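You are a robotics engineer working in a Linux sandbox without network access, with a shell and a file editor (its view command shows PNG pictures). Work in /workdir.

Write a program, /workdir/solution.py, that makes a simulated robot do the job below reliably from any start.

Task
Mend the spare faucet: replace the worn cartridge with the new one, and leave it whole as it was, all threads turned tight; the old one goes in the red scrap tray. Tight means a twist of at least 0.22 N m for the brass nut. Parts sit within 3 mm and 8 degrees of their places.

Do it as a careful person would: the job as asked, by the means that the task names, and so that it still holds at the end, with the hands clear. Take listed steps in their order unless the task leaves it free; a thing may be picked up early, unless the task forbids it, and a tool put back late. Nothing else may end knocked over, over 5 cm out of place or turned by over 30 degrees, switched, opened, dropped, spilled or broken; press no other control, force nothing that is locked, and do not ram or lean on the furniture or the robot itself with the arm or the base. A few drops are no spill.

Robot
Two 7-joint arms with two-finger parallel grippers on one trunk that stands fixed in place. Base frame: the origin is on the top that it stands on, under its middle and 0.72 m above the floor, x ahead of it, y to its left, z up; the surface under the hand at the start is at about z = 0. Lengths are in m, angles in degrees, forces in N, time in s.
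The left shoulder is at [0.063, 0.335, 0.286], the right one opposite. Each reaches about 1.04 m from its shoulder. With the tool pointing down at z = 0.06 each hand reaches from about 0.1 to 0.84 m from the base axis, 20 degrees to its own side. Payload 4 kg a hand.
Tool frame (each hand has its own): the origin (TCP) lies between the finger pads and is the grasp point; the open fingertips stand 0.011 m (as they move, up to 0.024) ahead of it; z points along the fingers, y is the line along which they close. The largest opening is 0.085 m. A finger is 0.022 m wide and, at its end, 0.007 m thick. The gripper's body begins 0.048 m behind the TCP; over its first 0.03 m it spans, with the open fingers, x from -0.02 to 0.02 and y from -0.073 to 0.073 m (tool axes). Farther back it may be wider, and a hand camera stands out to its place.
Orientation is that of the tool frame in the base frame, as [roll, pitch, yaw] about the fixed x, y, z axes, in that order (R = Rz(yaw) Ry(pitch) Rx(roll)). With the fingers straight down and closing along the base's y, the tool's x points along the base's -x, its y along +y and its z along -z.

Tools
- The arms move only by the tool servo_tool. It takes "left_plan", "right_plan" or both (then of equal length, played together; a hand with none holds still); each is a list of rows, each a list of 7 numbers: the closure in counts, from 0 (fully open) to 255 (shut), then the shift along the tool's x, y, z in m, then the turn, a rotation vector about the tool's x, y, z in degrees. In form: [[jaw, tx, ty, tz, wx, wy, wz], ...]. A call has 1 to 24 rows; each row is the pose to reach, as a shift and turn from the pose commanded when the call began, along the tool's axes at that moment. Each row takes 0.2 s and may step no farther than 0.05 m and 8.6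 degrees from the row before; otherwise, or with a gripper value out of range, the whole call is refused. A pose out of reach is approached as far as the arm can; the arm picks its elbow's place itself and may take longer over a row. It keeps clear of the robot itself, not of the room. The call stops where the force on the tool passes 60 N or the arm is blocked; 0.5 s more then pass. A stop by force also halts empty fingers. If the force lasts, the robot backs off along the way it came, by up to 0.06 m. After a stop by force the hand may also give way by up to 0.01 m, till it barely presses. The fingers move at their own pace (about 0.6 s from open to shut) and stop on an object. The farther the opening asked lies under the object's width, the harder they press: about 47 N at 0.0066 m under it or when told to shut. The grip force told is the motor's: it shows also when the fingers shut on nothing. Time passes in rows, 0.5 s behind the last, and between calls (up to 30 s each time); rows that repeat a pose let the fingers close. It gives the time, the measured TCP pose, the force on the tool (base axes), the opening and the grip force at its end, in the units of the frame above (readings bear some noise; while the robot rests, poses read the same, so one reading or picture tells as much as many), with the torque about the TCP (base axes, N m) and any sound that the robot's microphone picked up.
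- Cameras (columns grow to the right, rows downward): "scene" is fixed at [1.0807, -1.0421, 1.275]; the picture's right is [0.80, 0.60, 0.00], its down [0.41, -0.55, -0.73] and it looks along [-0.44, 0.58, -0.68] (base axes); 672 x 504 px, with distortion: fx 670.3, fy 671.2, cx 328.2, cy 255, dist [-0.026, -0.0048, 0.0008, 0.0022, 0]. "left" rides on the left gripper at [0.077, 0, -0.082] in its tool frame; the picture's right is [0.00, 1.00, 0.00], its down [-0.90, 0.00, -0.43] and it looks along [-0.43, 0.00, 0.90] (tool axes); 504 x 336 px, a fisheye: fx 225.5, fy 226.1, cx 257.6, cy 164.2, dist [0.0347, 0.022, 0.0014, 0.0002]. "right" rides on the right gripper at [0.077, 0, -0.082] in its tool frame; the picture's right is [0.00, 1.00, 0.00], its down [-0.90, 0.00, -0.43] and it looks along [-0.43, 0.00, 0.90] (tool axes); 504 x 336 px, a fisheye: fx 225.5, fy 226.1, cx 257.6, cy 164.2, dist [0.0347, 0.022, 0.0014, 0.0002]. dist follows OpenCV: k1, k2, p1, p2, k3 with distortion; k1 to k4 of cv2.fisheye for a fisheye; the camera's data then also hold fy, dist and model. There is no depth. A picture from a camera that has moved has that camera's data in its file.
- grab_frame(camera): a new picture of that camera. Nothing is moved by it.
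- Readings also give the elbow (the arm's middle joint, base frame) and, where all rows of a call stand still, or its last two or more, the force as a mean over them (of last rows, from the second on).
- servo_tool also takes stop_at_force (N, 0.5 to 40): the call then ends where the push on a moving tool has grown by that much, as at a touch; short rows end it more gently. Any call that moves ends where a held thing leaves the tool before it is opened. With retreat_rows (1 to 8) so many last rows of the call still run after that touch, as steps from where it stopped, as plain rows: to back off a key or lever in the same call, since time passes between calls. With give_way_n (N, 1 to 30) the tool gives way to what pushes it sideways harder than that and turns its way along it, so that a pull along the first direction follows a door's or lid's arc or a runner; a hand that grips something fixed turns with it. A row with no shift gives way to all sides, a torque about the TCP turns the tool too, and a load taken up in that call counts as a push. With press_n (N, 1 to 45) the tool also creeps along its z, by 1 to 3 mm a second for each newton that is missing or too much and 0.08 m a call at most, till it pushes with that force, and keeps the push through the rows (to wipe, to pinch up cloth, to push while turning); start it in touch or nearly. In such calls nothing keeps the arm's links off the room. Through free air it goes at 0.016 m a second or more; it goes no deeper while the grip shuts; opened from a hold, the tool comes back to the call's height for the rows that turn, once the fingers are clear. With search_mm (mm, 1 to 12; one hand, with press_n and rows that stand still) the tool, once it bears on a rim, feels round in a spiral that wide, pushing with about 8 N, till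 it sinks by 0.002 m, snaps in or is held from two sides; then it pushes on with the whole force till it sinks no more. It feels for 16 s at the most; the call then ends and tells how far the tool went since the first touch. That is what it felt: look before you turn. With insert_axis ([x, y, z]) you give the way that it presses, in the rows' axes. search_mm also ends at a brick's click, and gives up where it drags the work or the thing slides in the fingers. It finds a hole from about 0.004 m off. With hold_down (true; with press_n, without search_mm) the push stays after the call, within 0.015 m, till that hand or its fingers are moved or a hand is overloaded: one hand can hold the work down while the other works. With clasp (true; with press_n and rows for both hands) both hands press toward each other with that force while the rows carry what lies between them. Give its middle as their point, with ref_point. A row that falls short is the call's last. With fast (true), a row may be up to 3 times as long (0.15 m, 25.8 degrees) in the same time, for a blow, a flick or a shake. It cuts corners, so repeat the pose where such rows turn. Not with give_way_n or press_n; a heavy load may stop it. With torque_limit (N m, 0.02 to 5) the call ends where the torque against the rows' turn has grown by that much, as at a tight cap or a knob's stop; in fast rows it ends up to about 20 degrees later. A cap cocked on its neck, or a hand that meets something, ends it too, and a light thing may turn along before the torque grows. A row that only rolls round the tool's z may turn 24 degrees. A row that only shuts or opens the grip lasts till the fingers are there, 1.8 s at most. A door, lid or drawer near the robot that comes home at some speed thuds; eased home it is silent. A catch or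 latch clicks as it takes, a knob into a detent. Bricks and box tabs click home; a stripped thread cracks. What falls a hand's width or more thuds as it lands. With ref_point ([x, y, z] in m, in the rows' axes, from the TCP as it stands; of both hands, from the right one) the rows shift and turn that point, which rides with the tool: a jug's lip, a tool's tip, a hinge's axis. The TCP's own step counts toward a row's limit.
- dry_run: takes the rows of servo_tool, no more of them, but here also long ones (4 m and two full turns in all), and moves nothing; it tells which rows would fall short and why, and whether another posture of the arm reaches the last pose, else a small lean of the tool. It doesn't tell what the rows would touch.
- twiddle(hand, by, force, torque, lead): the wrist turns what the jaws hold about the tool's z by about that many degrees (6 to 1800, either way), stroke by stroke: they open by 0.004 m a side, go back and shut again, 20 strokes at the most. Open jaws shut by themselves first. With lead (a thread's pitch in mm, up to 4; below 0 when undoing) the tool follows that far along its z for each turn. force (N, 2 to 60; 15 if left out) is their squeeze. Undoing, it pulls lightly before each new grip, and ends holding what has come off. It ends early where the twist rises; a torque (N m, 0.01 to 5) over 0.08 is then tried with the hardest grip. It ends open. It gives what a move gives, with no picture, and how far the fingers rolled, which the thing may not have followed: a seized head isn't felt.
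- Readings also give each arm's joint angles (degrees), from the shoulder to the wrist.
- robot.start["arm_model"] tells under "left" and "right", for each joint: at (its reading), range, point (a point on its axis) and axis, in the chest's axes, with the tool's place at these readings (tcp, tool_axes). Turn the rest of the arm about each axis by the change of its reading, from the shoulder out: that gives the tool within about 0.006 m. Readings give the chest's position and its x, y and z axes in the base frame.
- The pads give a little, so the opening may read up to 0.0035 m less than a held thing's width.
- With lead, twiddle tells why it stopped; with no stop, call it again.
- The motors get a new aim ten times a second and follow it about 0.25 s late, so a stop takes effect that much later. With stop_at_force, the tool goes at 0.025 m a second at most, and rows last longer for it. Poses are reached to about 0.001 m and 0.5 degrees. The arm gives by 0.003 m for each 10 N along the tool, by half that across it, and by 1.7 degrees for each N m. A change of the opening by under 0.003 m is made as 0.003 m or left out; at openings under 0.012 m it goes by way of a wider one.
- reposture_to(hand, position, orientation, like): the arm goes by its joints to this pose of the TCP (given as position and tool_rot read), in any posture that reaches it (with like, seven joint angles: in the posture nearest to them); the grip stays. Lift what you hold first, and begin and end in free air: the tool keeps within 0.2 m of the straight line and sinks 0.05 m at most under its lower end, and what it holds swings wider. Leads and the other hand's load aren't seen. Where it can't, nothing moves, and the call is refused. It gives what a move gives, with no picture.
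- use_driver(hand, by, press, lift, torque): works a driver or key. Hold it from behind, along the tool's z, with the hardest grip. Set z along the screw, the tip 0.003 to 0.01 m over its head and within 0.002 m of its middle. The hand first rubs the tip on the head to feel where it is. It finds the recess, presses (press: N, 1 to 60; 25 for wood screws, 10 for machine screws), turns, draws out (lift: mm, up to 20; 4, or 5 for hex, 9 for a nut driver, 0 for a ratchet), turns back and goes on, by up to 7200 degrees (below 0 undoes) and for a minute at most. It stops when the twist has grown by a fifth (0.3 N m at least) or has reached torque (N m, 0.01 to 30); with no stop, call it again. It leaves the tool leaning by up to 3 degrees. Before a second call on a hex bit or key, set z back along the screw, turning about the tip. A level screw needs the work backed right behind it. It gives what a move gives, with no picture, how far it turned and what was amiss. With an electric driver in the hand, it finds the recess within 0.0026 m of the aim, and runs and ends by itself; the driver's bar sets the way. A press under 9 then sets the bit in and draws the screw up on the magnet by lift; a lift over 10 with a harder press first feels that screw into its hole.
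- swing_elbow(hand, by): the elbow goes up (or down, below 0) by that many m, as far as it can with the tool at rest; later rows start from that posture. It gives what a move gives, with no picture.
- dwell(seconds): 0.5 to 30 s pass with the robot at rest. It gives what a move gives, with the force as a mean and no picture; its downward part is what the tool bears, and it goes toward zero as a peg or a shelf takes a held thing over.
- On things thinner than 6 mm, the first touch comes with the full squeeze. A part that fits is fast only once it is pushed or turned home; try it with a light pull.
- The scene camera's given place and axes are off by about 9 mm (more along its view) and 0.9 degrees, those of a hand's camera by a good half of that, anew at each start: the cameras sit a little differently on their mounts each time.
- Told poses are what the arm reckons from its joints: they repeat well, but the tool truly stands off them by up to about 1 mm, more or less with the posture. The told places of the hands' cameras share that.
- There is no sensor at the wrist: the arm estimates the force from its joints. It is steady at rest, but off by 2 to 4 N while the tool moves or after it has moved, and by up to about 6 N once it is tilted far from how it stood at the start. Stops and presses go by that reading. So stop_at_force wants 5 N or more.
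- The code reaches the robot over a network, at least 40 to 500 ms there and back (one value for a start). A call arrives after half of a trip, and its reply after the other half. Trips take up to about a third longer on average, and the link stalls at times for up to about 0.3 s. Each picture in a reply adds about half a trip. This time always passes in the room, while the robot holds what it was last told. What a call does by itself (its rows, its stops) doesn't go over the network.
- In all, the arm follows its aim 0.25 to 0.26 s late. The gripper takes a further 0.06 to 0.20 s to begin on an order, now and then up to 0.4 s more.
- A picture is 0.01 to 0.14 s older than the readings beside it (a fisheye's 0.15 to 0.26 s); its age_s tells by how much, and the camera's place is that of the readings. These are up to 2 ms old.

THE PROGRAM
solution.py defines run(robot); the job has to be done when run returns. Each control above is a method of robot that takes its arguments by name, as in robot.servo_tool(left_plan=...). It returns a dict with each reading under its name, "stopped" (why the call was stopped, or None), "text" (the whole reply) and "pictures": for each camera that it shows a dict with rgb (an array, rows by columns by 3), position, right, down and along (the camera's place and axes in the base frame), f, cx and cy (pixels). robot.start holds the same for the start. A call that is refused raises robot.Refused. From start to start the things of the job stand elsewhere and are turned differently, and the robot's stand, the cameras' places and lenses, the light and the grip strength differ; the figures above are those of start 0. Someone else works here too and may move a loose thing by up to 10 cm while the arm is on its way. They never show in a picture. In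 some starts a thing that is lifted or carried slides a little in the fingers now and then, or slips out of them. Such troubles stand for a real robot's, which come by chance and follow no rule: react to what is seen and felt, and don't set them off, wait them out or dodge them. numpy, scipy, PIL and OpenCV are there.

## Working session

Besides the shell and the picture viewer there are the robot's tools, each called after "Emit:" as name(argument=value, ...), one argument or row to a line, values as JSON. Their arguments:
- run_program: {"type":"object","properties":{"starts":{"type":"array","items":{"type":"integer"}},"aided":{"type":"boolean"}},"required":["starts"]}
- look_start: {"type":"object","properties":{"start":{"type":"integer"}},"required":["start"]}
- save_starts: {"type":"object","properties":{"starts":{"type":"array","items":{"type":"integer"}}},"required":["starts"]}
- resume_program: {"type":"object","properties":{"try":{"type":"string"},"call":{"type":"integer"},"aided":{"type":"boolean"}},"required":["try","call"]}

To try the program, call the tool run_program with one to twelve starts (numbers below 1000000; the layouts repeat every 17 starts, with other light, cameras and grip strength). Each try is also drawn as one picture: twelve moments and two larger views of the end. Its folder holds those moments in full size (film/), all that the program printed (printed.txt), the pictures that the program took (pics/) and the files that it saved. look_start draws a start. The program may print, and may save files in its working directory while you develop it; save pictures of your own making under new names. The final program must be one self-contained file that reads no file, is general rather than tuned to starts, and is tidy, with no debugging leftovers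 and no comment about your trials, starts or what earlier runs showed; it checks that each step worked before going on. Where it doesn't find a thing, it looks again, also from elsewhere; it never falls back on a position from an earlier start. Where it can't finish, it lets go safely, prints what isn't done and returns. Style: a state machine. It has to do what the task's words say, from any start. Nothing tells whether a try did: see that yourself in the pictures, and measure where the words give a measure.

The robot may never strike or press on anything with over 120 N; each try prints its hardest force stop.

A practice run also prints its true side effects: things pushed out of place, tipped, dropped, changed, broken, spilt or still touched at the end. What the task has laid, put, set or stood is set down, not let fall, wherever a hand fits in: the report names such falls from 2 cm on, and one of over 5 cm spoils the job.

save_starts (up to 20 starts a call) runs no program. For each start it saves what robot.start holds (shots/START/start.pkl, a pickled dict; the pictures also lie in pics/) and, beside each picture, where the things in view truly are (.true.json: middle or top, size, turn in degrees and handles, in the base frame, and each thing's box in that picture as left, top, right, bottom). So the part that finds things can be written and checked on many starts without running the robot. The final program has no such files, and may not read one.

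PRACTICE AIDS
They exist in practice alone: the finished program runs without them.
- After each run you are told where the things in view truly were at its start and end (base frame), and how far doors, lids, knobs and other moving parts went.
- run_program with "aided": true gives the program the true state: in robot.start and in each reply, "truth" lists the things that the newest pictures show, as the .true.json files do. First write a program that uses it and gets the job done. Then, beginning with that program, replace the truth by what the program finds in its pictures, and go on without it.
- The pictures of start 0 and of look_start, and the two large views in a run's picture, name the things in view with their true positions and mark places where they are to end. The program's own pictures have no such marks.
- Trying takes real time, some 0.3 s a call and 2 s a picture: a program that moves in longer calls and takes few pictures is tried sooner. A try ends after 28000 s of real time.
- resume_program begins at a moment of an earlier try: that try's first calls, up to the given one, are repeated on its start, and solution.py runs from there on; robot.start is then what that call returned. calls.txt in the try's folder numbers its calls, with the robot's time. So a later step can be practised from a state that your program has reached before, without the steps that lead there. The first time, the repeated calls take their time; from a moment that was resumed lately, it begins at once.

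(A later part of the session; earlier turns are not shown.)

```bash
cd /workdir && cat dev/src/50_arm.py dev/src/60_room.py
```

```text
# ---------------------------------------------------------------- the arms

UPPER_ARM, FOREARM, HAND = 0.4208, 0.3143, 0.3095
JOINT_SIGNS = {"left": np.array([-1, 1, 1, 1, 1, 1, 1]), "right": np.array([1, 1, -1, 1, -1, 1, -1])}
JOINT_SWEEP = np.array([0.5, 0.5, 0.3, 0.4, 0.15, 0.25, 0.1])     # cm that the arm moves for a degree, roughly
JOINT_MARGIN = np.array([6, 6, 6, 2.5, 6, 3, 8])
STRAIGHTEST_ELBOW = 12.0
FLANGE = np.diag([-1.0, -1.0, 1.0])
SHOULDER_TORQUE = 37.0
ARM_WEIGHTS = np.array([19.6, 20.0, 10.3])
GIVE = 0.0003
NO_LOAD = np.empty((0, 4))
MOST_ROWS = 24


def about_z(angle):
    c, s = np.cos(np.radians(angle)), np.sin(np.radians(angle))
    return np.array([[c, -s, 0], [s, c, 0], [0, 0, 1]])


def about_y(angle):
    c, s = np.cos(np.radians(angle)), np.sin(np.radians(angle))
    return np.array([[c, 0, s], [0, 1, 0], [-s, 0, c]])


@dataclass
class Held:
    part: Part
    grasp: Grasp
    is_true: bool       # the part sits in the jaws just as the grasp says
    was_offered: bool = False       # the other hand has tried to take it over


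def load_of(part, grasp):
    """Spheres that cover a part, in the frame of the tool that holds it."""
    return moved_spheres(inverse(grasp.pose), np.array(part.spheres))


class Link:
    """Calls the robot and keeps its latest readings."""

    def __init__(self, robot):
        self.robot = robot
        self.reading = dict(robot.start)
        self.sounds = ""

    def call(self, tool, **arguments):
        try:
            reply = getattr(self.robot, tool)(**arguments)
        except self.robot.Refused as refusal:
            raise Refusal(f"{tool} was refused: {refusal}") from None
        self.reading.update(reply)
        self.sounds += str(reply.get("heard") or "")
        return reply


class Arm:
    """Readings, kinematics and calls of one arm."""

    def __init__(self, link, side):
        self.link, self.side = link, side
        model = link.reading["arm_model"][side]
        self.shoulder = np.array([*model["point"][0][:2], model["point"][1][2]]) + link.reading["chest position"]
        self.outward = np.sign(self.shoulder[1])
        self.lowest = np.array(model["range"])[:, 0] + JOINT_MARGIN
        self.highest = np.array(model["range"])[:, 1] - JOINT_MARGIN
        self.lowest[3] = STRAIGHTEST_ELBOW
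        self.opening = WIDEST
        self.held = None

    def read(self, name):
        return self.link.reading[f"{self.side}_{name}"]

    @property
    def pose(self):
        T = frame(self.read("position"))
        T[:3, :3] = Rotation.from_euler("xyz", self.read("tool_rot"), degrees=True).as_matrix()
        return T

    @property
    def height(self):
        return self.read("position")[2]

    @property
    def width(self):
        return self.read("grip_width")

    @property
    def push(self):
        """The force with which the tool bears down."""
        return self.read("wrist_force")[2]

    @property
    def place(self):
        return np.array(self.read("position"))

    @property
    def load(self):
        if not self.held:
            return NO_LOAD
        return load_of(self.held.part, self.held.grasp) + (0, 0, 0, 0 if self.held.is_true else 0.008)

    @property
    def joints(self):
        return np.array(self.read("joint angles")) * JOINT_SIGNS[self.side]

    def forward(self, joints):
        """The elbow, the wrist and the tool pose at these joint angles."""
        upper = about_z(joints[0]) @ about_y(joints[1])
        fore = upper @ about_z(joints[2]) @ about_y(joints[3])
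        hand = fore @ about_z(joints[4]) @ about_y(joints[5]) @ about_z(joints[6])
        elbow = self.shoulder + UPPER_ARM * upper[:, 2]
        wrist = elbow + FOREARM * fore[:, 2]
        tool = np.eye(4)
        tool[:3, :3], tool[:3, 3] = hand @ FLANGE, wrist + HAND * hand[:, 2]
        return elbow, wrist, tool

    def posture(self, tool):
        """Joint angles that reach a pose with the elbow at its highest, or None."""
        reach = tool[:3, 3] - HAND * tool[:3, 2] - self.shoulder
        length = np.linalg.norm(reach)
        cosine = (length ** 2 - UPPER_ARM ** 2 - FOREARM ** 2) / (2 * UPPER_ARM * FOREARM)
        if abs(cosine) > 1:
            return None
        bend = np.arccos(cosine)
        pitch = np.arccos(reach[2] / length) - np.arctan2(FOREARM * np.sin(bend), UPPER_ARM + FOREARM * cosine)
        M = (about_z(heading(reach)) @ about_y(np.degrees(pitch + bend))).T @ tool[:3, :3] @ FLANGE
        joints = np.degrees([np.radians(heading(reach)), pitch, 0, bend, np.arctan2(M[1, 2], M[0, 2]),
                             np.arccos(np.clip(M[2, 2], -1, 1)), np.arctan2(M[2, 1], -M[2, 0])])
        return joints if np.all(joints >= self.lowest) and np.all(joints <= self.highest) else None

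    def within_reach(self, pose):
        """The pose, shifted toward the shoulder or away from it as far as the arm needs; None if that is no help."""
        away = pose[:3, 3] - self.shoulder
        way = direction(heading(away)) * np.sign(0.42 - np.hypot(*away[:2]))
        shifted = (frame(way * distance) @ pose for distance in np.arange(0, 0.2, 0.01))
        return next((T for T in shifted if self.posture(T) is not None), None)

    def strength(self, joints):
        """The upward pull that the shoulder has left beside the arm's own weight."""
        elbow, wrist, tool = self.forward(joints)
        elbow, wrist, tool = (flat_distance(point, self.shoulder) for point in (elbow, wrist, tool[:3, 3]))
        return (SHOULDER_TORQUE - ARM_WEIGHTS @ (elbow, wrist, tool)) / tool

    def spheres(self, joints, opening=None, load=None):
        """Spheres that cover the arm beyond its shoulder, the hand and the load."""
        elbow, wrist, tool = self.forward(joints)
        hand = np.r_[hand_spheres(self.opening if opening is None else opening), self.load if load is None else load]
        return np.r_[beads(self.shoulder, elbow, 0.058, 8)[3:], [[*elbow, 0.07]], beads(elbow, wrist, 0.05, 7)[1:],
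                     [[*wrist, 0.06]], moved_spheres(tool, hand)]

    def reposture(self, pose):
        """Go to a pose with all joints turning evenly; where the robot turns that down, glide along the same way."""
        angles = Rotation.from_matrix(pose[:3, :3]).as_euler("xyz", degrees=True)
        start, goal = self.joints, self.posture(pose)
        try:
            self.unhindered(self.link.call("reposture_to", hand=self.side, position=pose[:3, 3].tolist(),
                                           orientation=angles.tolist(), like=(goal * JOINT_SIGNS[self.side]).tolist()))
        except Refusal:
            for joints in np.linspace(start, goal, 2 + int(np.abs((goal - start) * JOINT_SWEEP).max() / 6))[1:]:
                self.glide(self.forward(joints)[2])

    def unhindered(self, reply):
        if reply["stopped"]:
            raise Trouble(f"the {self.side} arm was stopped: {reply['stopped']}")

    def servo(self, rows, **options):
        """Play rows of (opening, pose in the frame of the tool as it stands)."""
        self.opening = rows[-1][0]
        plan = [[round(255 * (1 - opening / WIDEST)), *map(float, T[:3, 3]), *map(float, turn_of(T))]
                for opening, T in rows]
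        return self.link.call("servo_tool", **{f"{self.side}_plan": plan}, **options)

    def glide(self, goal, step=0.025):
        """Go to a pose near by on a straight line, beginning and ending softly."""
        way = inverse(self.pose) @ goal
        count = max(np.linalg.norm(way[:3, 3]) / step, np.linalg.norm(turn_of(way)) / 8.0, 1)
        speeds = np.convolve(np.ones(min(int(np.ceil(count)), MOST_ROWS - 3)), (0.35, 0.35, 0.2, 0.1))
        shares = np.cumsum(speeds) / speeds.sum()
        self.unhindered(self.servo([(self.opening, frame(way[:3, 3] * s, turn_of(way) * s)) for s in shares]))

    def settle(self, goal):
        """Go to a pose near by and take out what is left over."""
        for _ in range(4):
            miss = inverse(self.pose) @ goal
            if np.linalg.norm(miss[:3, 3]) < 0.0007 and np.linalg.norm(turn_of(miss)) < 0.45:
                return
            self.glide(goal, 0.01)

    def set_jaws(self, opening):
        self.servo([(opening, np.eye(4))] * 2)

    def open_wide(self):
        if self.opening < WIDEST:
            self.set_jaws(WIDEST)

    def lift(self, height, step=0.003, **options):
        """Move straight up (down below 0) from the pose last commanded."""
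        count = int(np.clip(np.ceil(abs(height) / step), 1, MOST_ROWS))
        way = self.pose[2, :3] * height
        return self.servo([(self.opening, frame(way * (i + 1) / count)) for i in range(count)], **options)

    def roll(self, angle, step=12.0, advance=0.0, **options):
        """Turn about the fingers' axis; a positive angle screws in."""
        count = int(np.ceil(abs(angle) / step))
        shares = np.arange(1, count + 1) / count
        return self.servo([(self.opening, frame((0, 0, advance * s), (0, 0, angle * s))) for s in shares], **options)

    def touch(self, lowest, force=7):
        """Go straight down till the tool bears on something; False if it gets to the lowest height without."""
        depth = self.height - lowest
        legs = int(np.ceil(depth / 0.07))
        is_stopped = any(self.lift(-depth / legs, stop_at_force=force)["stopped"] for _ in range(legs))
        return is_stopped or self.height > lowest + 0.0018

    def reach_out(self, distance, **options):
        """Move along the fingers."""
        shares = np.arange(1, 13) / 12
        return self.servo([(self.opening, frame((0, 0, distance * s))) for s in shares], **options)

    def press(self, force, rows=10, shift=(0, 0, 0), **options):
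        """Push straight down with a force, or pull up with one below 0; the shift is along the base's axes."""
        axes = self.pose[:3, :3]
        return self.servo([(self.opening, frame(shift @ axes))] * rows, press_n=abs(force),
                          insert_axis=(-np.sign(force) * axes[2]).tolist(), **options)

    def drag(self, shift, force):
        """Slide the tool along the base's axes while it pushes down."""
        axes = self.pose[:3, :3]
        rows = [(self.opening, frame(share * shift @ axes)) for share in np.arange(1, MOST_ROWS + 1) / MOST_ROWS]
        return self.servo(rows, press_n=force, insert_axis=(-axes[2]).tolist())

    def hold_down(self, force):
        """Keep a push up, and give way to the side till there is no load that would make the work creep."""
        sideways = np.zeros(3)
        for attempt in range(8):
            is_too_weak = self.press(force, shift=sideways * GIVE, hold_down=True)["stopped"]
            sideways = np.array(self.read("wrist_force")) * (1, 1, 0)
            if is_too_weak:
                force *= 0.85
            elif attempt > 3 or np.linalg.norm(sideways) < 3:
                return

    def ease_off(self):
        """Take back a push, so that the fingers can open without a jerk."""
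        for _ in range(3):
            if self.push > 4:
                self.lift(self.push * GIVE)

    def rise(self, height):
        """Go straight up to a height."""
        if height > self.height + 0.001:
            self.glide(raised(self.pose, height - self.height), 0.012)


# ---------------------------------------------------------------- routes

CLEARANCE = 0.02
TIGHT_CLEARANCE = 0.011
LEAST_CLEARANCE = 0.004
TRAVEL_HEIGHTS = (0.12, 0.17, 0.22, 0.27, 0.32, 0.38, 0.45)


class Room:
    """What stands in the way of the arms, and routes around it."""

    def __init__(self, arms):
        self.arms = arms
        self.things = {}
        self.mounted = [WORN, NUT, DOME, HANDLE]
        self.bare_spots, self.edge_distances = np.empty((0, 3)), np.empty(0)
        self.fixed = [block((0, 0, -0.5), (4, 4, 1)),
                      rod((0, 0, 0), (0, 0, 0.05), 0.05), block((-0.01, 0, 0.1), (0.15, 0.08, 0.04)),
                      rod((0, 0, 0.1), (-0.13, 0, 0.7), 0.025), rod((-0.13, 0, 0.7), (-0.11, 0, 0.88), 0.05)]
        self.fixed += [rod((*arm.shoulder[:2], 0), arm.shoulder, 0.058) for arm in arms]

    def put(self, name, pose):
        """Note where a thing stands; the parts on the faucet go with it."""
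        if name == "faucet":
            shift = pose @ inverse(self.things.get(name, pose))
            for part in self.mounted:
                self.things[part.name] = shift @ self.things.get(part.name, raised(pose, part.seat))
        self.things[name] = pose

    def floor(self, places):
        """The height of what a part would lie on at these places."""
        heights = np.zeros(len(places))
        for name, shelf in SHELVES.items():
            heights[lies_within(self.things[name], shelf, places)] = shelf[2]
        return heights

    def middle(self, name):
        """The point on the table under the middle of a part, or under the origin of another thing."""
        pose = self.things[name]
        corners = apply(pose, corners_of(shape_of(name, pose)) if name in PARTS else np.zeros((1, 3)))
        return (corners.min(axis=0) + corners.max(axis=0)) * (0.5, 0.5, 0)

    def seat(self, part):
        return raised(self.things["faucet"], part.seat)

    @property
    def stack(self):
        return ("faucet", *(part.name for part in self.mounted))

    def blocks(self, ignore=(), floor=-1.0):
        """The obstacles that stand higher than a floor."""
        placed = [(pose @ T, half, radius) for name, pose in self.things.items() if name not in ignore
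                  for T, half, radius in BULK[name]]
        return [(T, half, radius) for T, half, radius in self.fixed + placed
                if T[2, 3] + np.abs(T[2, :3]) @ half + radius > floor + 0.003]

    def other(self, arm):
        return self.arms[1 - self.arms.index(arm)]

    def other_spheres(self, arm):
        return self.other(arm).spheres(self.other(arm).joints)

    def gaps(self, spheres, others, ignore=(), floor=-1.0):
        """For sets of spheres (sets, spheres, 4), the gap of each set to each obstacle."""
        centres, radii = spheres[..., :3], spheres[..., 3]
        columns = []
        for T, half, radius in self.blocks(ignore, floor):
            beyond = np.abs((centres - T[:3, 3]) @ T[:3, :3]) - half
            distance = np.linalg.norm(np.maximum(beyond, 0), axis=-1) + np.minimum(beyond.max(axis=-1), 0)
            columns.append((distance - radius - radii).min(axis=1))
        return np.c_[np.transpose(columns), sphere_gap(spheres, others)]

    def gap_at(self, arm, pose, ignore=(), floor=0.0, opening=None, load=None, others=None):
        """The smallest gap that the arm would have at a pose; -1 where it is out of reach."""
        joints = arm.posture(pose)
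        if joints is None:
            return -1.0
        others = self.other_spheres(arm) if others is None else others
        return self.gaps(arm.spheres(joints, opening, load)[None], others, ignore, floor).min()

    def is_free(self, arm, postures, clearance):
        """Whether the arm keeps its distance from posture to posture, or at least that of the two ends."""
        path = np.concatenate([np.linspace(a, b, 2 + int(np.abs((b - a) * JOINT_SWEEP).max()))
                               for a, b in zip(postures, postures[1:])])
        gaps = self.gaps(np.array([arm.spheres(joints) for joints in path]), self.other_spheres(arm))
        needed = np.minimum(clearance, np.minimum(gaps[0], np.maximum(gaps[-1], LEAST_CLEARANCE))) - 0.003
        return bool(np.all(gaps >= needed))

    def route(self, arm, goal, clearance=CLEARANCE):
        """The most direct free way to a goal, as the poses to stop at; None if there is none."""
        if arm.posture(goal) is None:
            return None
        for vias in self.detours(arm, arm.pose, goal):
            stops = vias + [goal]
            if (all(T is not None for T in vias)
                    and self.is_free(arm, [arm.joints] + [arm.posture(T) for T in stops], clearance)):
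                return stops
        return None

    @staticmethod
    def detours(arm, start, goal):
        span = flat_distance(start[:3, 3], goal[:3, 3])
        if span < 0.06 or min(start[2, 3], goal[2, 3]) > 0.085:
            yield []
        ways = product(TRAVEL_HEIGHTS, (None, 0.0, 0.1, -0.1, 0.2, -0.2) if span > 0.1 else (None,))
        for z, bow in sorted(ways, key=lambda way: way[0] + (0 if way[1] is None else 0.02 + abs(way[1]))):
            ends = [arm.within_reach(raised(T, z - T[2, 3])) if z > T[2, 3] + 0.01 else T for T in (start, goal)]
            if any(T is None for T in ends):
                continue
            rise, descent = [[] if end is T else [end] for end, T in zip(ends, (start, goal))]
            if bow is None:
                yield rise + descent
                continue
            middle = (place_of(ends[0]) + place_of(ends[1])) / 2
            middle += bow * direction(heading(goal[:3, 3] - start[:3, 3]) + 90)
            for like in ends:
                yield rise + [arm.within_reach(frame(middle - place_of(like)) @ like)] + descent

    def travel(self, arm, goal):
        stops = self.route(arm, goal) or self.route(arm, goal, TIGHT_CLEARANCE)
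        if stops is None:
            raise Trouble(f"the {arm.side} arm has no free way")
        for pose in stops:
            arm.reposture(pose)
```

```bash
cd /workdir && cat dev/src/70_eyes.py
```

```text
# ---------------------------------------------------------------- looking

TABLE_AREA = (-0.25, -0.9), (1.1, 0.9)
SURVEY_HEIGHT = 0.43
ROUND_TRIP = (-135, -45, 45, 135)
OVERVIEW = 0.25, 0.0
SEARCH_REACH = 0.2
SEARCH_ROUND = [np.zeros(3)] + [0.25 * direction(azimuth) for azimuth in range(0, 360, 60)]
TUMBLE = (0.004, 0.004, 0.003, 6, 6, 6)

# For the things that have a pattern: the yaws to try, the height of the foot, and the least score.
SOUGHT = {"faucet": (range(0, 180, 5), 0.0, 0.55), "red tray": (range(0, 180, 6), 0.0, 0.55),
          "new cartridge": ((0,), TRAY_FLOOR, 0.3), "leaflet": (range(0, 360, 6), 0.0, 0.6)}

# For each thing that is measured: the tool's height and its distance to the side while it looks,
# how far a first guess may be off (m and degrees), and the least share of its edges that have to show.
MEASURED = {
    "faucet": (OVERVIEW, (0.01, 0.01, 0, 0, 0, 5), 0.42),
    "red tray": (OVERVIEW, (0.01, 0.01, 0, 0, 0, 5), 0.42),
    "handle": ((0.1, 0.0), (0.004, 0.004, 0, 0, 0, 5), 0.45),
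    "dome": ((0.1, 0.0), (0.004, 0.004, 0, 0, 0, 5), 0.45),
    "nut": ((0.1, 0.0), (0.004, 0.004, 0, 0, 0, 5), 0.42),
    "worn cartridge": ((0.13, 0.0), (0.004, 0.004, 0, 0, 0, 5), 0.36),
    "new cartridge": ((0.12, 0.07), (0.004, 0.004, 0.003, 0, 0, 4), 0.28),
}

WHOLE_FAUCET = SHAPES["faucet"] + [Solid(solid.corners + part.seat * UP, shows=solid.shows * (part is HANDLE))
                                   for part in (DOME, HANDLE) for solid in SHAPES[part.name]]
ABOUT_FACE = standing(0, -0.08, 0, 180)
COVERS = {name: [solid.corners for solid in SHAPES[name]] for name in PARTS}
COVERS["faucet"] = [solid.corners for solid in SHAPES["faucet"][1:]]
COVERS["leaflet"] = [apply(LEAFLET_SHEET, cuboid((x, x + 0.08), (y, y + 0.07), (0,)))
                     for x, y in product(np.arange(5) * 0.08 - 0.2, np.arange(4) * 0.07 + 0.015)]


def key_yaw(views, pose):
    """The direction in which the white key interrupts the blue of the new cartridge's barrel, and whether it shows."""
    yaws = np.arange(0, 360, 3)
    points = pose[:3, 3] + np.array([circle(0.0185, z, len(yaws)) for z in (0.018, 0.023, 0.028)])
    total, weights = np.zeros((2, len(yaws)))
    for view in views:
        facing = circle(1, 0, len(yaws)) @ direction(heading(view.camera[:3, 3] - pose[:3, 3]))
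        pixels = view.project(points)
        weight = view.sees(pixels, view.distance(points)) * np.maximum(facing - 0.5, 0) ** 2
        total += np.sum(weight * sample(view.maps["blue"], pixels), axis=0)
        weights += weight.sum(axis=0)
    blue = np.mean([np.roll((total + 0.003) / (weights + 0.005), k) for k in range(-2, 3)], axis=0)
    return float(yaws[blue.argmin()]), blue.min() < 0.4


def right_way_round(views, pose):
    """The new cartridge lying at a pose, or turned end for end: its foot is blue, the end with the neck is not."""
    def blue_at_neck(T):
        point = apply(T, [(0, 0, 0.042)])
        facing = np.array([max((view.camera[:3, 3] - point[0]) @ T[:3, 2], 0) + 1e-6 for view in views])
        return np.average([sample(view.maps["blue"], view.project(point))[0] for view in views], weights=facing)

    return min(pose, pose @ frame((0, 0, 0.0408), (180, 0, 0)), key=blue_at_neck)


class Eyes:
    """Takes pictures and keeps the room's things up to date."""

    def __init__(self, link, room):
        self.link, self.room = link, room
        self.casts, self.mounts = {}, {}
        self.saw_key = False    # whether the new cartridge's key showed when it was last measured

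    def grab(self, camera, subjects=()):
        """A picture, with what is known to hide parts of it."""
        picture = self.link.call("grab_frame", camera=camera)["pictures"][camera]
        covers = [apply(pose, corners) for name, pose in self.room.things.items() if name not in subjects
                  for corners in COVERS.get(name, ())]
        for arm in self.room.arms:
            if arm.side != camera:
                covers += sphere_corners(arm.spheres(arm.joints))
                continue
            covers += [apply(arm.pose, corners) for corners in finger_corners(min(arm.width, WIDEST))]
            if arm.held and arm.held.part.name not in subjects:
                covers += [apply(arm.pose @ inverse(arm.held.grasp.pose), corners)
                           for corners in COVERS[arm.held.part.name]]
        return camera, picture, covers

    def develop(self, camera, picture, covers):
        view = View(picture, self.casts[camera])
        view.camera = view.told @ self.mounts.get(camera, np.eye(4))
        view.hide(covers)
        return view

    def shoot(self, arm, *subjects):
        return self.develop(*self.grab(arm.side, subjects))

    def survey(self):
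        """Find the things of the job from high above; what does not show is sought from other places."""
        shots = [self.grab("scene")]
        for ahead in (0.47, 0.32, 0.57):
            for arm, turn in product(self.room.arms, (90, 0, -90)):
                pose = arm.within_reach(pointing_down((ahead, arm.shoulder[1], SURVEY_HEIGHT), turn * arm.outward))
                if pose is not None:
                    arm.reposture(pose)
                    shots.append(self.grab(arm.side))
            for camera in {shot[0] for shot in shots}:
                tints_seen = [commonest_tint(picture["rgb"]) for side, picture, _ in shots if side == camera]
                self.casts[camera] = np.median(tints_seen, axis=0)
            views = [self.develop(*shot) for shot in shots]
            table = Mosaic(views, *TABLE_AREA, 0.01)
            found = {name: self.match(name, views, *TABLE_AREA, 0.01, table.table() > 0.02) for name in SOUGHT}
            missing = [name for name, pose in found.items() if pose is None]
            if not missing:
                break
        if set(missing) - {"leaflet"}:
            raise Trouble("not found: " + ", ".join(missing))
        for name in set(found) - set(missing):
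            self.room.put(name, found[name])
        self.room.put("white tray", raised(found["new cartridge"], -TRAY_FLOOR))
        self.room.bare_spots, self.room.edge_distances = table.free_spots(0.05)

    @staticmethod
    def match(name, views, low, high, cell, allowed=True):
        """Where in an area the colours of a thing show, or None."""
        yaws, foot, least = SOUGHT[name]
        groups = [[view] for view in views] if name == "leaflet" else [views]
        mosaics = [Mosaic(group, low, high, cell) for group in groups]
        score, pose = best_match(mosaics, PATTERNS[name], yaws, foot, allowed)
        return pose if score > least else None

    def walk_round(self, arm, centre, viewpoint, subjects):
        """Views of a place from those sides that the arm can get to."""
        height, aside = viewpoint
        views = []
        for azimuth in heading(centre - arm.shoulder) + np.array(ROUND_TRIP):
            for share, extra in ((1, 0), (0.5, 0), (0, 0), (0, 0.04), (0, 0.09), (0, 0.15)):
                place = centre + share * aside * direction(azimuth) + (height + extra) * UP
                pose = arm.within_reach(pointing_down(place, azimuth))
                if pose is not None and self.room.gap_at(arm, pose) > 0.012 and self.room.route(arm, pose):
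                    self.room.travel(arm, pose)
                    views.append(self.shoot(arm, *subjects))
                    break
        return views

    def calibrate(self, arm):
        """Measure the whole faucet, and with it how the arm's camera sits on its mount; False if that fails."""
        viewpoint, spread, least = MEASURED["faucet"]
        for _ in range(3):
            aim = place_of(self.room.things["faucet"])
            views = self.walk_round(arm, aim, viewpoint, self.room.stack)
            board = self.match("faucet", views, aim[:2] - 0.3, aim[:2] + 0.3, 0.005)
            if len(views) < 3 or board is None:
                return False
            board = fit(WHOLE_FAUCET[:1], views, board, spread, FROM_AFAR, calibrate=True)
            pose = max(board, board @ ABOUT_FACE, key=lambda T: sum(
                agreement(WHOLE_FAUCET[1:], view, fit(WHOLE_FAUCET, [view], T, spread)) for view in views))
            pose = fit(WHOLE_FAUCET, views, pose, spread, FROM_NEAR * 2, calibrate=True)
            self.room.put("faucet", pose)
            if sum(agreement(WHOLE_FAUCET, view, pose) > least for view in views) > 2:
                self.mounts[arm.side] = inverse(views[0].told) @ views[0].camera
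                return True
        return False

    def guesses(self, name, views, middle, reach):
        """Poses to start a fit from: the one last known, then what a search of the views turns up."""
        known = self.room.things[name]
        if name in PARTS:
            return [known] + hunt(ATTITUDES[name], views, middle, reach, self.room.floor)[:6]
        pose = self.match(name, views, middle[:2] - 0.3, middle[:2] + 0.3, 0.005)
        if pose is None:
            return [known]
        is_flipped = name == "faucet" and abs(wrap(yaw_of(pose) - yaw_of(known))) > 90
        return [known, pose @ ABOUT_FACE if is_flipped else pose]

    def refined(self, name, views, guess):
        """A guess fitted to the views, with the share of the edges that show; a part may lean on something."""
        shape, spread = shape_of(name, guess), MEASURED[name][1]
        if name == NEW.name:
            guess = fit(shape[:1], views, guess, spread, FROM_AFAR)
            is_lying = tilt_of(guess) > 45
            guess = right_way_round(views, guess) if is_lying else standing(*guess[:3, 3], key_yaw(views, guess)[0])
        pose = fit(shape, views, guess, spread, FROM_NEAR if name in PARTS else FROM_AFAR)
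        choices = [(0.0, pose)] + [(-0.08, fit(shape, views, pose, TUMBLE, FROM_AFAR[2:]))] * (name in PARTS)
        return max(((bias + np.median([agreement(shape, view, T) for view in views]), T) for bias, T in choices),
                   key=lambda pair: pair[0])

    def locate(self, name, views, middle, reach):
        """Note the pose in which the views show a thing best; False if they do not show it."""
        if not views:
            return False
        scores, poses = zip(*(self.refined(name, views, guess) for guess in self.guesses(name, views, middle, reach)))
        best = 0 if scores[0] > max(scores) - 0.02 else np.argmax(scores)
        if scores[best] < MEASURED[name][2]:
            return False
        self.room.put(name, poses[best])
        if name == NEW.name:
            self.saw_key = key_yaw(views, poses[best])[1]
        return True

    def study(self, arm, name):
        """Measure a thing from all round; False if it is not at or near its place."""
        for _ in range(3):
            aim = self.room.middle(name)
            if not self.locate(name, self.walk_round(arm, aim, MEASURED[name][0], (name,)), aim, 0.0):
                return False
            if flat_distance(aim, self.room.middle(name)) < 0.03:
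                return True
        return False

    def seek(self, arm, name, place):
        """Look for a thing round a place from higher up, and study what shows there."""
        views = self.walk_round(arm, place, OVERVIEW, (name,))
        return self.locate(name, views, place, SEARCH_REACH) and self.study(arm, name)

    def confirm(self, arm, name, tolerance):
        """Whether one look from where the hand is shows a thing in its place."""
        known, (_, spread, least) = self.room.things[name], MEASURED[name]
        shape, view = shape_of(name, known), self.shoot(arm, name)
        pose = fit(shape, [view], known, spread, FROM_NEAR if name in PARTS else FROM_AFAR)
        return agreement(shape, view, pose) > 0.8 * least and flat_distance(pose[:3, 3], known[:3, 3]) < tolerance

    def sits_well(self, arm):
        """Whether the part in a hand still sits where it was gripped."""
        part, grasp = arm.held.part, arm.held.grasp
        shape, view = SHAPES[part.name], self.shoot(arm, part.name)
        gripped = arm.pose @ inverse(grasp.pose)
        pose = max((fit(shape, [view], raised(gripped, -slide), (0.0007, 0.0007, 0.0007, 0, 0, 1))
                    for slide in (0, 0.006, 0.009, 0.012)), key=lambda T: agreement(shape, view, T))
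        sight = (gripped - view.camera)[:3, 3] + 0.015 * UP
        return np.linalg.norm(np.cross((pose - gripped)[:3, 3], sight)) < 0.0025 * np.linalg.norm(sight)
```

```bash
cd /workdir && cat dev/src/80_plan.py; cat /tmp/t.py
```

```text
# ---------------------------------------------------------------- choosing grasps and places

TABLE_LIFT = 0.07
SPARE_OPENING = 0.024
STEEPEST_HAND = 47
STROKE = 120
BACK_OFF = 0.06
NO_ARM = np.array([[0, 0, 9, 0.01]])


def is_on_faucet(pose):
    return pose[2, 3] > 0.08


def hover(part, pose, grasp):
    """The tool's pose with a part lifted clear of a place."""
    return raised(pose @ grasp.pose, part.lift if is_on_faucet(pose) else TABLE_LIFT)


def rest_pose(arm):
    return pointing_down(arm.shoulder + 0.4 * direction(30 * arm.outward) + 0.17 * UP, -35 * arm.outward)


def backed_off(tool):
    return tool @ frame((0, 0, -BACK_OFF))


def room_between(grasp, other):
    """The gap between two hands on the same part, be their jaws shut or open."""
    hands = [np.concatenate([moved_spheres(each.pose, hand_spheres(each.width + spare)) for spare in (0, SPARE_OPENING)])
             for each in (grasp, other)]
    return sphere_gap(*hands)


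@cache
def takeovers(part, grasp):
    """The grasps from the top with which a second hand can take a part over, the best first."""
    scored = [(min(room_between(grasp, other), 0.008) - abs(other.lean) / 10000, other) for other in part.grasps]
    return [other for score, other in sorted(scored, key=lambda pair: -pair[0]) if score > LEAST_CLEARANCE][:4]


class Planner:
    """Weighs the ways in which a step can be done."""

    def __init__(self, room):
        self.room = room
        self.dice = np.random.default_rng(0)

    def ease(self, arm, part, pose, grasp, others=None):
        """How well an arm can take or leave a part at a pose with a grasp: about 1 at best, 0 if not at all."""
        tool = pose @ grasp.pose
        if tilt_of(tool) < 180 - STEEPEST_HAND or abs(tool[2, 1]) > 0.26:
            return 0.0
        postures = [arm.posture(T) for T in (tool, raised(tool, 0.03), hover(part, pose, grasp))]
        if any(joints is None for joints in postures):
            return 0.0
        spheres = np.array([arm.spheres(joints, grasp.width + SPARE_OPENING, NO_LOAD) for joints in postures])
        floor = pose[2, 3] if is_on_faucet(pose) else self.room.floor(tool[None, :3, 3])[0]
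        ignore = self.room.stack if is_on_faucet(pose) else (part.name,)
        others = self.room.other_spheres(arm) if others is None else others
        gap = self.room.gaps(spheres, others, ignore, floor).min()
        lifted = moved_spheres(hover(part, pose, grasp), load_of(part, grasp))
        if min(gap, self.room.gaps(lifted[None], others, ignore, floor).min()) < LEAST_CLEARANCE:
            return 0.0
        slack = np.minimum(arm.highest - postures, postures - arm.lowest).min(axis=0)
        comfort = 0.6 * min(gap / CLEARANCE, 1) + 0.2 * min(slack[6] / 25, 1) + 0.2 * min(slack[3] / 10, 1)
        return float(comfort * (1 - abs(grasp.lean) / 100))

    def first_with_route(self, arm, scored, goal_of):
        """Of (score, choice) pairs, the best choice to whose goal the arm has a way; None if there is none."""
        ranked = sorted((pair for pair in scored if pair[0] > 0), key=lambda pair: -pair[0])
        return next((choice for clearance in (CLEARANCE, TIGHT_CLEARANCE) for _, choice in ranked[:20]
                     if self.room.route(arm, goal_of(choice), clearance)), None)

    def goals(self, part):
        """The poses in which a part may end."""
        if part is WORN:
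            floor = raised(self.room.things["red tray"], TRAY_FLOOR)
            return [floor @ pose for attitude in ATTITUDES[part.name] for pose in attitude.poses[::len(attitude.poses) // 12]]
        return [self.room.seat(part) @ standing(0, 0, 0, yaw) for yaw in (ALL_ROUND if part is NUT else (0,))]

    def ease_at_goal(self, arm, part, grasp):
        if grasp not in part.guides or (part is NUT and grasp.lean):
            return 0.0
        return max(self.ease(arm, part, pose, grasp, NO_ARM) for pose in self.goals(part))

    def can_take(self, arm, part, pose):
        return any(self.ease(arm, part, pose, grasp, NO_ARM) for grasp in part.grasps + part.rescues)

    def grasp_to_pull(self, arm, part):
        pose = self.room.things[part.name]

        def score(grasp):
            ease = self.ease(arm, part, pose, grasp)
            if not ease:
                return 0.0
            weakness = max(part.pull - arm.strength(arm.posture(pose @ grasp.pose)), 0)
            onward = self.ease_at_goal(arm, part, grasp) if part is WORN else 1.0
            return ease * (0.5 + onward) * 0.9 ** weakness

        grasp = self.first_with_route(arm, [(score(g), g) for g in part.grasps], lambda g: hover(part, pose, g))
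        if grasp is None:
            raise Trouble(f"there is no grasp to take the {part.name} off")
        return grasp

    def grasp_to_fetch(self, arm, part, is_true):
        """A grasp that serves all the way to the part's goal, or else one to move it to a handier place; or None."""
        pose = self.room.things[part.name]

        def score(grasp):
            ease = self.ease(arm, part, pose, grasp)
            if not (ease and (grasp.is_from_top or part is WORN or takeovers(part, grasp))):
                return 0.0
            key_in_view = 1.2 if part is NEW and grasp.pose[0, 0] > 0.5 else 1.0
            return ease * (0.01 + is_true * self.ease_at_goal(arm, part, grasp)) * key_in_view

        choices = part.grasps + part.rescues + (part.guides if is_true and part is NEW else [])
        return self.first_with_route(arm, [(score(g), g) for g in choices], lambda g: hover(part, pose, g))

    def drag_for(self, arm, part):
        """Where to put the shut fingertips on a part that no grasp reaches, and the shift that brings it into the open."""
        pose, middle = self.room.things[part.name], self.room.middle(part.name)
        if part is HANDLE:
            middle = apply(pose, part.spheres[0][:3]) * (1, 1, 0)
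        top = apply(pose, shape_of(part.name, pose)[0].corners)[:, 2].max()
        floor, others = self.room.floor(middle[None])[0], self.room.other_spheres(arm)
        body = moved_spheres(pose, np.array(part.spheres))
        scored = []
        for length, way in product((0.03, 0.05, 0.08), ALL_ROUND):
            shifts = np.linspace(0, length, 9)[:, None] * direction(way)
            gaps = self.room.gaps(body + np.c_[shifts, np.zeros(9)][:, None], others, (part.name,), floor)
            apart = np.linalg.norm(self.room.bare_spots - middle - shifts[-1], axis=1).min()
            if (np.any(gaps < np.minimum(gaps[0], 0.003) - 0.001) or np.any(self.room.floor(middle + 1.3 * shifts) != floor)
                    or (floor == 0 and apart > 0.04)):
                continue
            for lean, azimuth in product((0, 20, -20, -40), ALL_ROUND):
                tips = pointing_down(middle + top * UP, azimuth, lean * direction(azimuth + 90))
                start = tips @ frame((0, 0, -fingertip_reach(0)))
                gap = min(self.room.gap_at(arm, T, (part.name,), floor, 0.0, NO_LOAD, others)
                          for T in (raised(start, 0.06), start, frame(shifts[-1]) @ start))
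                score = min(gaps[-1].min(), 0.04) + min(gap, 0.015) - abs(lean) / 4000 - length / 20
                scored.append(((gap > 0) * (1 + score), (start, shifts[-1])))
        return self.first_with_route(arm, scored, lambda choice: raised(choice[0], 0.06))

    def goal_for(self, arm):
        """The best goal for the part in a hand, as it is held; None if it has to be taken anew."""
        part, grasp = arm.held.part, arm.held.grasp
        if not (arm.held.is_true and self.ease_at_goal(arm, part, grasp)):
            return None
        poses = self.goals(part)
        if part is NUT:
            start = self.stroke_azimuth(arm, 0, 5) + STROKE
            poses = [self.room.seat(NUT) @ standing(0, 0, 0, start - yaw_of(self.room.seat(NUT) @ grasp.pose))]
        scored = [(self.ease(arm, part, pose, grasp), pose) for pose in poses]
        return self.first_with_route(arm, scored, lambda pose: hover(part, pose, grasp))

    def parking_places(self, arms, others):
        """Places on the bare table for these arms, each with a cost: near the faucet and far from the edge is best."""
        spots, edge = self.room.bare_spots[::3], self.room.edge_distances[::3]
        reach = np.array([np.linalg.norm((spots - arm.shoulder)[:, :2], axis=1) for arm in arms])
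        balls = np.c_[spots + 0.012 * UP, np.full(len(spots), 0.028)][:, None]
        gaps = self.room.gaps(balls, others, (), 0.0).min(axis=1)
        costs = (np.linalg.norm(spots - place_of(self.room.things["faucet"]), axis=1) + 0.5 * np.abs(reach - 0.42).max(axis=0)
                 + 2 * np.maximum(0.16 - edge, 0) + 5 * np.maximum(0.055 - gaps, 0))
        kept = (gaps > 0.025) & np.all((reach > 0.25) & (reach < 0.68), axis=0)
        return sorted(zip(costs[kept], spots[kept]), key=lambda pair: pair[0])

    def parking_pose(self, arm, taker):
        """Where to set down the part in a hand, so that the taker can easily take it up for its goal; or None."""
        part, grasp = arm.held.part, arm.held.grasp
        others = self.room.other_spheres(arm)
        rest, guides = UPRIGHT, sorted(part.guides, key=lambda g: -self.ease_at_goal(taker, part, g))
        guides = [g for g in guides if g.is_from_top][:3]
        if not grasp.is_from_top:
            rest = max((each.poses[0] for each in ATTITUDES[part.name]), key=lambda T: tilt_of(T @ grasp.pose))
            guides, taker = [grasp], arm
        yaw = yaw_of(arm.pose) - yaw_of(rest @ grasp.pose) - heading(arm.place - arm.shoulder)
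        places = self.parking_places((arm, taker), others)
        choices = sorted(product(places[:60] + places[60::len(places) // 60 + 1], range(-135, 181, 45)),
                         key=lambda choice: choice[0][0] + abs(choice[1]) / 1000)
        poses = [standing(*place, yaw + heading(place - arm.shoulder) + turn) @ rest for (_, place), turn in choices]

        def suits(pose, least):
            spheres = moved_spheres(pose, np.array(part.spheres))
            return (all(np.linalg.norm(self.room.bare_spots[:, :2] - s[:2], axis=1).min() < 0.03 for s in spheres)
                    and self.room.gaps(spheres[None], others, (), 0.0).min() > 0.055 * least
                    and self.ease(arm, part, pose, grasp) > least * (1 - abs(grasp.lean) / 100)
                    and any(self.ease(taker, part, pose, g, NO_ARM) > least * (1 - abs(g.lean) / 100) for g in guides))

        for least in (0.7, 0.3):
            for pose in islice((pose for pose in poses if suits(pose, least)), 0, 60, 3):
                if self.room.route(arm, hover(part, pose, grasp)):
                    return pose
        return None

    def meeting(self, giver):
        """A pose of the part in a hand at which the other hand can take it from the top, and the grasp for that."""
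        part, given, taker = giver.held.part, giver.held.grasp, self.room.other(giver)
        middle = (giver.shoulder + taker.shoulder) * (0.5, 0.5, 0)
        scored = []
        for taken, _ in product(takeovers(part, given), range(4000)):
            pose = frame(middle + self.dice.uniform((0.2, -0.2, 0.14), (0.65, 0.2, 0.4)))
            pose[:3, :3] = Rotation.from_quat(self.dice.normal(size=4)).as_matrix()
            ways = [(arm, grasp, arm.posture(T)) for arm, grasp in ((giver, given), (taker, taken))
                    for T in (pose @ grasp.pose, backed_off(pose @ grasp.pose))]
            if any(joints is None for _, _, joints in ways):
                continue
            slack = min(np.minimum(arm.highest - joints, joints - arm.lowest).min() for arm, _, joints in ways)
            spheres = np.array([arm.spheres(joints, grasp.width, NO_LOAD) for arm, grasp, joints in ways])
            gap = self.room.gaps(spheres, NO_ARM).min()
            if gap > 0.04 and sphere_gap(spheres[0], spheres[2]) > LEAST_CLEARANCE:
                cost = pose[2, 3] + flat_distance(pose[:3, 3], giver.place) / 2 + abs(taken.lean) / 100
                scored.append((2 + min(slack, 20) / 100 + 4 * min(gap, 0.08) - cost, (pose, taken)))
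        chosen = self.first_with_route(giver, scored, lambda choice: choice[0] @ given.pose)
        if chosen is None:
            raise Trouble(f"the {part.name} cannot be handed over")
        return chosen

    def stroke_azimuth(self, arm, first, step):
        """The azimuth at which the strokes that screw the nut in end; they start a stroke before it."""
        place = place_of(self.room.seat(NUT) @ NUT_FLATS.pose)

        def score(azimuth):
            poses = [pointing_down(place, azimuth + turn) for turn in range(0, STROKE + 1, 30)]
            postures = [arm.posture(pose) for pose in poses]
            if any(joints is None for joints in postures) or np.ptp(np.array(postures)[:, 6]) > STROKE + 30:
                return -1.0
            gap = min(self.room.gap_at(arm, pose, self.room.stack, opening=0.055, load=NO_LOAD) for pose in poses)
            return min(gap, 0.03) - 0.00005 * abs(postures[2][6])

        azimuth = max(first + np.arange(0, 360, step), key=score)
        if score(azimuth) < 0:
            raise Trouble("there is no room to turn the nut")
        return azimuth

    def holds(self, holder):
        """Poses in which an arm's open fingers bear on the board, with their scores and the poses to come from."""
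        worker, faucet = self.room.other(holder), self.room.things["faucet"]
        ahead = heading(faucet[:3, 3] - worker.shoulder)
        postures = [worker.posture(pointing_down(faucet[:3, 3] + 0.155 * UP, ahead + turn)) for turn in range(-150, 151, 50)]
        sweep = np.concatenate([NO_ARM] + [worker.spheres(joints, 0.052) for joints in postures if joints is not None])
        scored = []
        for turn, tilt in product(range(-105, 106, 15), (54, 48, 60)):
            azimuth = yaw_of(faucet) + 90 + turn
            tips = pointing_down(faucet[:3, 3] + 0.036 * direction(azimuth) + BOARD_TOP * UP, azimuth,
                                 tilt * direction(azimuth + 90))
            pose = tips @ frame((-HALF_PAD, 0, -fingertip_reach(WIDEST)))
            entry = raised(pose, 0.03) @ frame((0, 0, -0.09))
            gap = min(self.room.gap_at(holder, T, self.room.stack, others=sweep) for T in (pose, entry))
            if gap > 0.005:
                scored.append((0.5 + min(gap / CLEARANCE, 1) - abs(tilt - 54) / 40 - abs(turn) / 400, (pose, entry)))
        return scored

    def fitness(self, arm):
        """How well the job goes with this arm as the worker and the other one holding."""
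        faucet, cartridge = self.room.things["faucet"], self.room.things["new cartridge"]
        holds = self.holds(self.room.other(arm))
        if not holds or arm.posture(pointing_down(faucet[:3, 3] + 0.225 * UP, heading(faucet[:3, 3] - arm.shoulder))) is None:
            return 0.0
        score, (hold, _) = max(holds, key=lambda pair: pair[0])
        holder = self.room.other(arm)
        places = self.parking_places((arm,), holder.spheres(holder.posture(hold)))
        reach = max(self.ease(arm, NEW, cartridge, grasp, NO_ARM) for grasp in NEW.grasps)
        strain = max(flat_distance(arm.shoulder, faucet[:3, 3]) - 0.5, 0)
        return score * (0.05 + reach) * min(len(places) / 40 + 0.1, 1) * np.exp(-4 * strain)
import sys,time; sys.path.insert(0,'/workdir/dev')
from recs import *
R=load('045_start172'); link,arms,room=world(R,len(R)-1,[NEW]); p=Planner(room)
l,r=arms; put(l,rest_pose(l))
pose=room.things['nut']; print({k:np.round(v[:3,3],3).tolist()+[round(yaw_of(v))] for k,v in room.things.items()})
print([(round(p.ease(r,NUT,pose,g),2),g.lean,round(yaw_of(pose@g.pose))) for g in NUT.grasps+NUT.rescues if p.ease(r,NUT,pose,g)>0])
t=time.time(); print(p.drag_for(r,NUT),time.time()-t)
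middle=room.middle('nut'); body=moved_spheres(pose,np.array(NUT.spheres))
for way in ALL_ROUND:
    sh=np.linspace(0,0.08,9)[:,None]*direction(way); g=room.gaps(body+np.c_[sh,np.zeros(9)][:,None],NO_ARM,('nut',),0)
    print(way,np.round(g.min(1)*1000).astype(int),[round(np.linalg.norm(room.bare_spots-middle-sh[k],axis=1).min(),3) for k in (3,5,8)])
```

```bash
cd /workdir && sed -n 1,300p dev/src/90_job.py
```

```text
# ---------------------------------------------------------------- the job

MOST_TROUBLES = 12
MOST_REGRIPS = 5
HOLD_FORCE = 31
TIGHT = 0.55        # N m; the reading is rough, so this is well over the 0.22 that counts as tight
THREAD = 0.0045     # the nut is this much higher when it is free
ADVANCE = 0.0015 * STROKE / 360
STROKE_OPENING = 0.052
OVER_FAUCET = 0.225
PUSHES = (15, 22, 28, 35, 35, 35)
PECKS = [(0, 0, 0)] + [(*(0.0012 * direction(a))[:2], turn) for a, turn in
                       ((0, 3), (180, -3), (90, -3), (270, 3), (45, 6), (225, -6), (135, 0), (315, 0))]


class Job:
    """The state machine. Each state is a method that returns the next state; most go back to decide."""

    def __init__(self, robot):
        self.link = Link(robot)
        self.worker, self.holder = arms = [Arm(self.link, side) for side in ("left", "right")]
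        self.room = Room(arms)
        self.eyes = Eyes(self.link, self.room)
        self.planner = Planner(self.room)
        self.to_remove = [HANDLE, DOME, NUT, WORN]
        self.to_place = [WORN, NEW, NUT, DOME, HANDLE]
        self.unsure = set()     # things that have to be looked for
        self.tops = {}          # for each seat, the height at which its part was first felt
        self.hold = None        # while the board is held: the pose that the holder came from
        self.goal = None        # where the part in the hand is going
        self.regrips = 0
        self.troubles = 0

    def run(self):
        state = self.decide
        while state:
            try:
                state = state()
            except Trouble as trouble:
                print(f"{state.__name__}: {trouble}")
                self.troubles += 1
                state = self.recover if self.troubles < MOST_TROUBLES else self.give_up

    def decide(self):
        if not self.eyes.mounts:
            return self.survey
        if self.hold is not None and (self.unsure or self.strays or not self.to_remove):
            return self.release_board
        if self.unsure:
            return self.look_again
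        if self.carrier:
            is_due = not self.to_remove and self.carrier.held.part is self.to_place[0]
            return self.deliver if is_due else self.put_by
        if self.strays:
            return self.fetch
        if self.to_remove:
            return self.take_off if self.hold is not None else self.hold_board
        if self.to_place:
            return self.check_seat if self.to_place[0] in self.room.mounted else self.fetch
        return self.check_result

    @property
    def carrier(self):
        return next((arm for arm in self.room.arms if arm.held), None)

    @property
    def seeing_arms(self):
        """The arms whose cameras are calibrated, the worker first."""
        return [arm for arm in (self.worker, self.holder) if arm.side in self.eyes.mounts]

    @property
    def strays(self):
        """The parts that have fallen and do not stand on the bare table."""
        poses = {part: self.room.things.get(part.name, UPRIGHT) for part in (NUT, DOME, HANDLE)}
        return [part for part, pose in poses.items()
                if part not in self.room.mounted and (tilt_of(pose) > 5 or pose[2, 3] > 0.003)]

    # ---- getting ready

    def survey(self):
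        self.eyes.survey()
        faucet = place_of(self.room.things["faucet"])
        far, near = sorted(self.room.arms, key=lambda arm: -flat_distance(arm.shoulder, faucet))
        ready = [arm for arm in (far, near) if self.eyes.calibrate(self.use(arm))]
        if not ready:
            raise Trouble("the faucet cannot be measured")
        self.worker = max(reversed(ready), key=self.planner.fitness)
        self.holder = self.room.other(self.worker)
        if self.worker is far:
            self.unsure.add("faucet")
        return self.decide

    def look_again(self):
        name = min(self.unsure)
        last, middle = self.room.things[name], self.room.middle(name)
        places = [place for place in middle + SEARCH_ROUND
                  if np.linalg.norm(self.room.bare_spots - place, axis=1).min() < 0.15]
        if not (self.eyes.study(self.use(self.looker(name, middle)), name)
                or any(self.eyes.seek(self.use(self.looker(name, place)), name, place) for place in places)):
            self.room.put(name, last)
            raise Trouble(f"the {name} is not found")
        self.unsure.remove(name)
        return self.decide

    def hold_board(self):
        holder = self.holder
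        self.use(self.worker)
        self.hover_over_faucet(self.upright_pose())
        chosen = self.planner.first_with_route(holder, self.planner.holds(holder), lambda poses: poses[1])
        if chosen is None:
            raise Trouble("the board cannot be held")
        pose, entry = chosen
        holder.open_wide()
        self.room.travel(holder, entry)
        self.hold = entry
        self.expect(self.worker, "faucet", 0.004)
        holder.glide(raised(pose, 0.03))
        holder.glide(raised(pose, 0.008))
        if not holder.touch(pose[2, 3] - 0.012, 8) or abs(holder.height - pose[2, 3]) > 0.006:
            raise Trouble("the fingers did not land on the board")
        holder.hold_down(HOLD_FORCE)
        return self.decide

    def release_board(self):
        if self.holder.height < self.hold[2, 3] - 0.06:
            self.holder.lift(0.035, 0.005)
        self.holder.glide(self.hold)
        self.hold = None
        self.use(self.worker)
        return self.decide

    # ---- taking apart

    def take_off(self):
        part = self.to_remove[0]
        if self.holder.push < HOLD_FORCE / 3:
            raise Trouble("the board is no longer held down")
        top = self.feel_top(part)
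        self.worker.rise(OVER_FAUCET)
        if top is None:
            self.room.mounted.remove(self.to_remove.pop(0))
            self.note_fall(part, self.worker.place)
            raise Trouble(f"the {part.name} is not on the faucet")
        proud = top - self.tops.setdefault(part.seat, top)
        self.room.things[part.name][2, 3] = part.seat + proud
        return self.unscrew if part is NUT else self.pull_off

    def unscrew(self):
        worker, nut = self.worker, self.room.things["nut"]
        azimuth = self.planner.stroke_azimuth(worker, yaw_of(nut), 60)
        self.reach_round_nut(azimuth)
        free = 0
        for _ in range(16):
            self.grip_flats(azimuth)
            worker.unhindered(worker.roll(-STROKE, advance=-ADVANCE, torque_limit=1.2))
            self.note_nut(ADVANCE)
            height = worker.height
            worker.lift(0.004, 0.002)
            free = free + 1 if worker.height - height > 0.002 else 0
            worker.lift(-0.004, 0.002)
            worker.set_jaws(STROKE_OPENING)
            if free == 2:
                worker.rise(OVER_FAUCET)
                return self.pull_off
            worker.unhindered(worker.roll(STROKE))
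        raise Trouble("the nut does not come free")

    def pull_off(self):
        worker, part = self.worker, self.to_remove[0]
        pose = self.room.things[part.name]
        grasp = self.planner.grasp_to_pull(worker, part)
        self.hover_over_faucet(hover(part, pose, grasp))
        self.grip(worker, pose, grasp)
        height = worker.height
        for force in range(6, 14 if part is NUT else 46, 2):
            if worker.press(-force, rows=5)["stopped"] or worker.height > height + 0.012:
                break
        self.check_grip(worker, grasp)
        if worker.height < height + 0.012 and part is not NUT:
            worker.lift(0.03, 0.03)
        if worker.height < height + 0.012:
            raise Trouble(f"the {part.name} does not come off")
        self.room.mounted.remove(self.to_remove.pop(0))
        self.lift_clear(worker, Held(part, grasp, True))
        return self.decide

    # ---- moving parts

    def fetch(self):
        part = (self.strays or self.to_place)[0]
        arm = self.use(self.picker(part))
        if not self.eyes.study(arm, part.name):
            self.unsure.add(part.name)
            raise Trouble(f"the {part.name} is not where it was")
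        pose = self.room.things[part.name]
        is_true = part is WORN or (tilt_of(pose) < 3 and (part is not NEW or self.eyes.saw_key))
        grasp = self.planner.grasp_to_fetch(arm, part, is_true)
        if grasp is None:
            return self.nudge
        self.room.travel(arm, hover(part, pose, grasp))
        self.expect(arm, part.name, 0.004)
        self.grip(arm, pose, grasp)
        self.lift_clear(arm, Held(part, grasp, is_true))
        return self.decide

    def nudge(self):
        """Drag a part that lies too close to something into the open."""
        part = (self.strays or self.to_place)[0]
        for arm in self.seeing_arms:
            chosen = self.planner.drag_for(self.use(arm), part)
            if chosen:
                break
        else:
            raise Trouble(f"the {part.name} cannot be reached")
        start, shift = chosen
        self.room.travel(arm, raised(start, 0.06))
        self.expect(arm, part.name, 0.004)
        arm.set_jaws(0)
        arm.settle(raised(start, 0.015))
        if arm.touch(start[2, 3] - 0.022, 6):
            arm.drag(shift, 8)
            self.room.things[part.name][:3, 3] += shift
        arm.rise(start[2, 3] + 0.06)
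        self.unsure.add(part.name)
        self.count_regrip(part)
        return self.decide

    def put_by(self):
        held = self.carrier.held
        return self.park if held.grasp.is_from_top or held.was_offered else self.hand_over

    def park(self):
        arm = self.use(self.carrier)
        pose = self.planner.parking_pose(arm, self.finisher(arm.held.part))
        if pose is None and self.hold is not None:
            return self.release_board
        if pose is None:
            raise Trouble(f"there is no place to set the {arm.held.part.name} down")
        self.set_down(arm, pose)
        return self.decide

    def hand_over(self):
        """Pass a part that was picked up lying to the other hand, which takes it from the top."""
        giver = self.use(self.carrier)
        taker, part, given = self.room.other(giver), giver.held.part, giver.held.grasp
        giver.held.was_offered = True
        pose, taken = self.planner.meeting(giver)
        self.room.travel(giver, pose @ given.pose)
        entry = backed_off(giver.pose @ inverse(given.pose) @ taken.pose)
        taker.set_jaws(taken.width + SPARE_OPENING)
        self.room.travel(taker, entry)
        taker.settle(entry)
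        self.check_grip(giver, given)
        try:
            taker.unhindered(taker.reach_out(BACK_OFF, stop_at_force=12))
            taker.set_jaws(0)
            self.check_grip(taker, taken)
            giver.held, taker.held = None, Held(part, taken, False)
        finally:
            leaver, grasp = (taker, taken) if giver.held else (giver, given)
            leaver.set_jaws(grasp.width + SPARE_OPENING)
            leaver.reach_out(-BACK_OFF)
        self.check_grip(taker, taken)
        return self.decide

    def deliver(self):
        arm = self.use(self.carrier)
        part, grasp = arm.held.part, arm.held.grasp
        self.goal = self.planner.goal_for(arm) if arm is self.finisher(part) else None
        if self.goal is not None and part is WORN:
            return self.scrap
        if self.goal is not None:
            self.hover_over_faucet(hover(part, self.goal, grasp))
            self.check_grip(arm, grasp)
            if self.regrips > 2 or self.eyes.sits_well(arm):
                return self.screw_on if part is NUT else self.push_in
        arm.held.is_true = False
        self.count_regrip(part)
        return self.put_by

    def scrap(self):
        arm = self.carrier
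        self.room.travel(arm, raised(hover(WORN, self.goal, arm.held.grasp), 0.03))
        self.expect(arm, "red tray", 0.015)
        self.set_down(arm, self.goal)
        self.to_place.remove(WORN)
        self.regrips = 0
        self.unsure.add("faucet")
        return self.decide

    # ---- putting together

    def push_in(self):
        worker = self.worker
        part, grasp = worker.held.part, worker.held.grasp
        for x, y, turn in PECKS:
            pose = self.goal @ standing(x, y, 0, turn)
            home = (pose @ grasp.pose)[2, 3]
```

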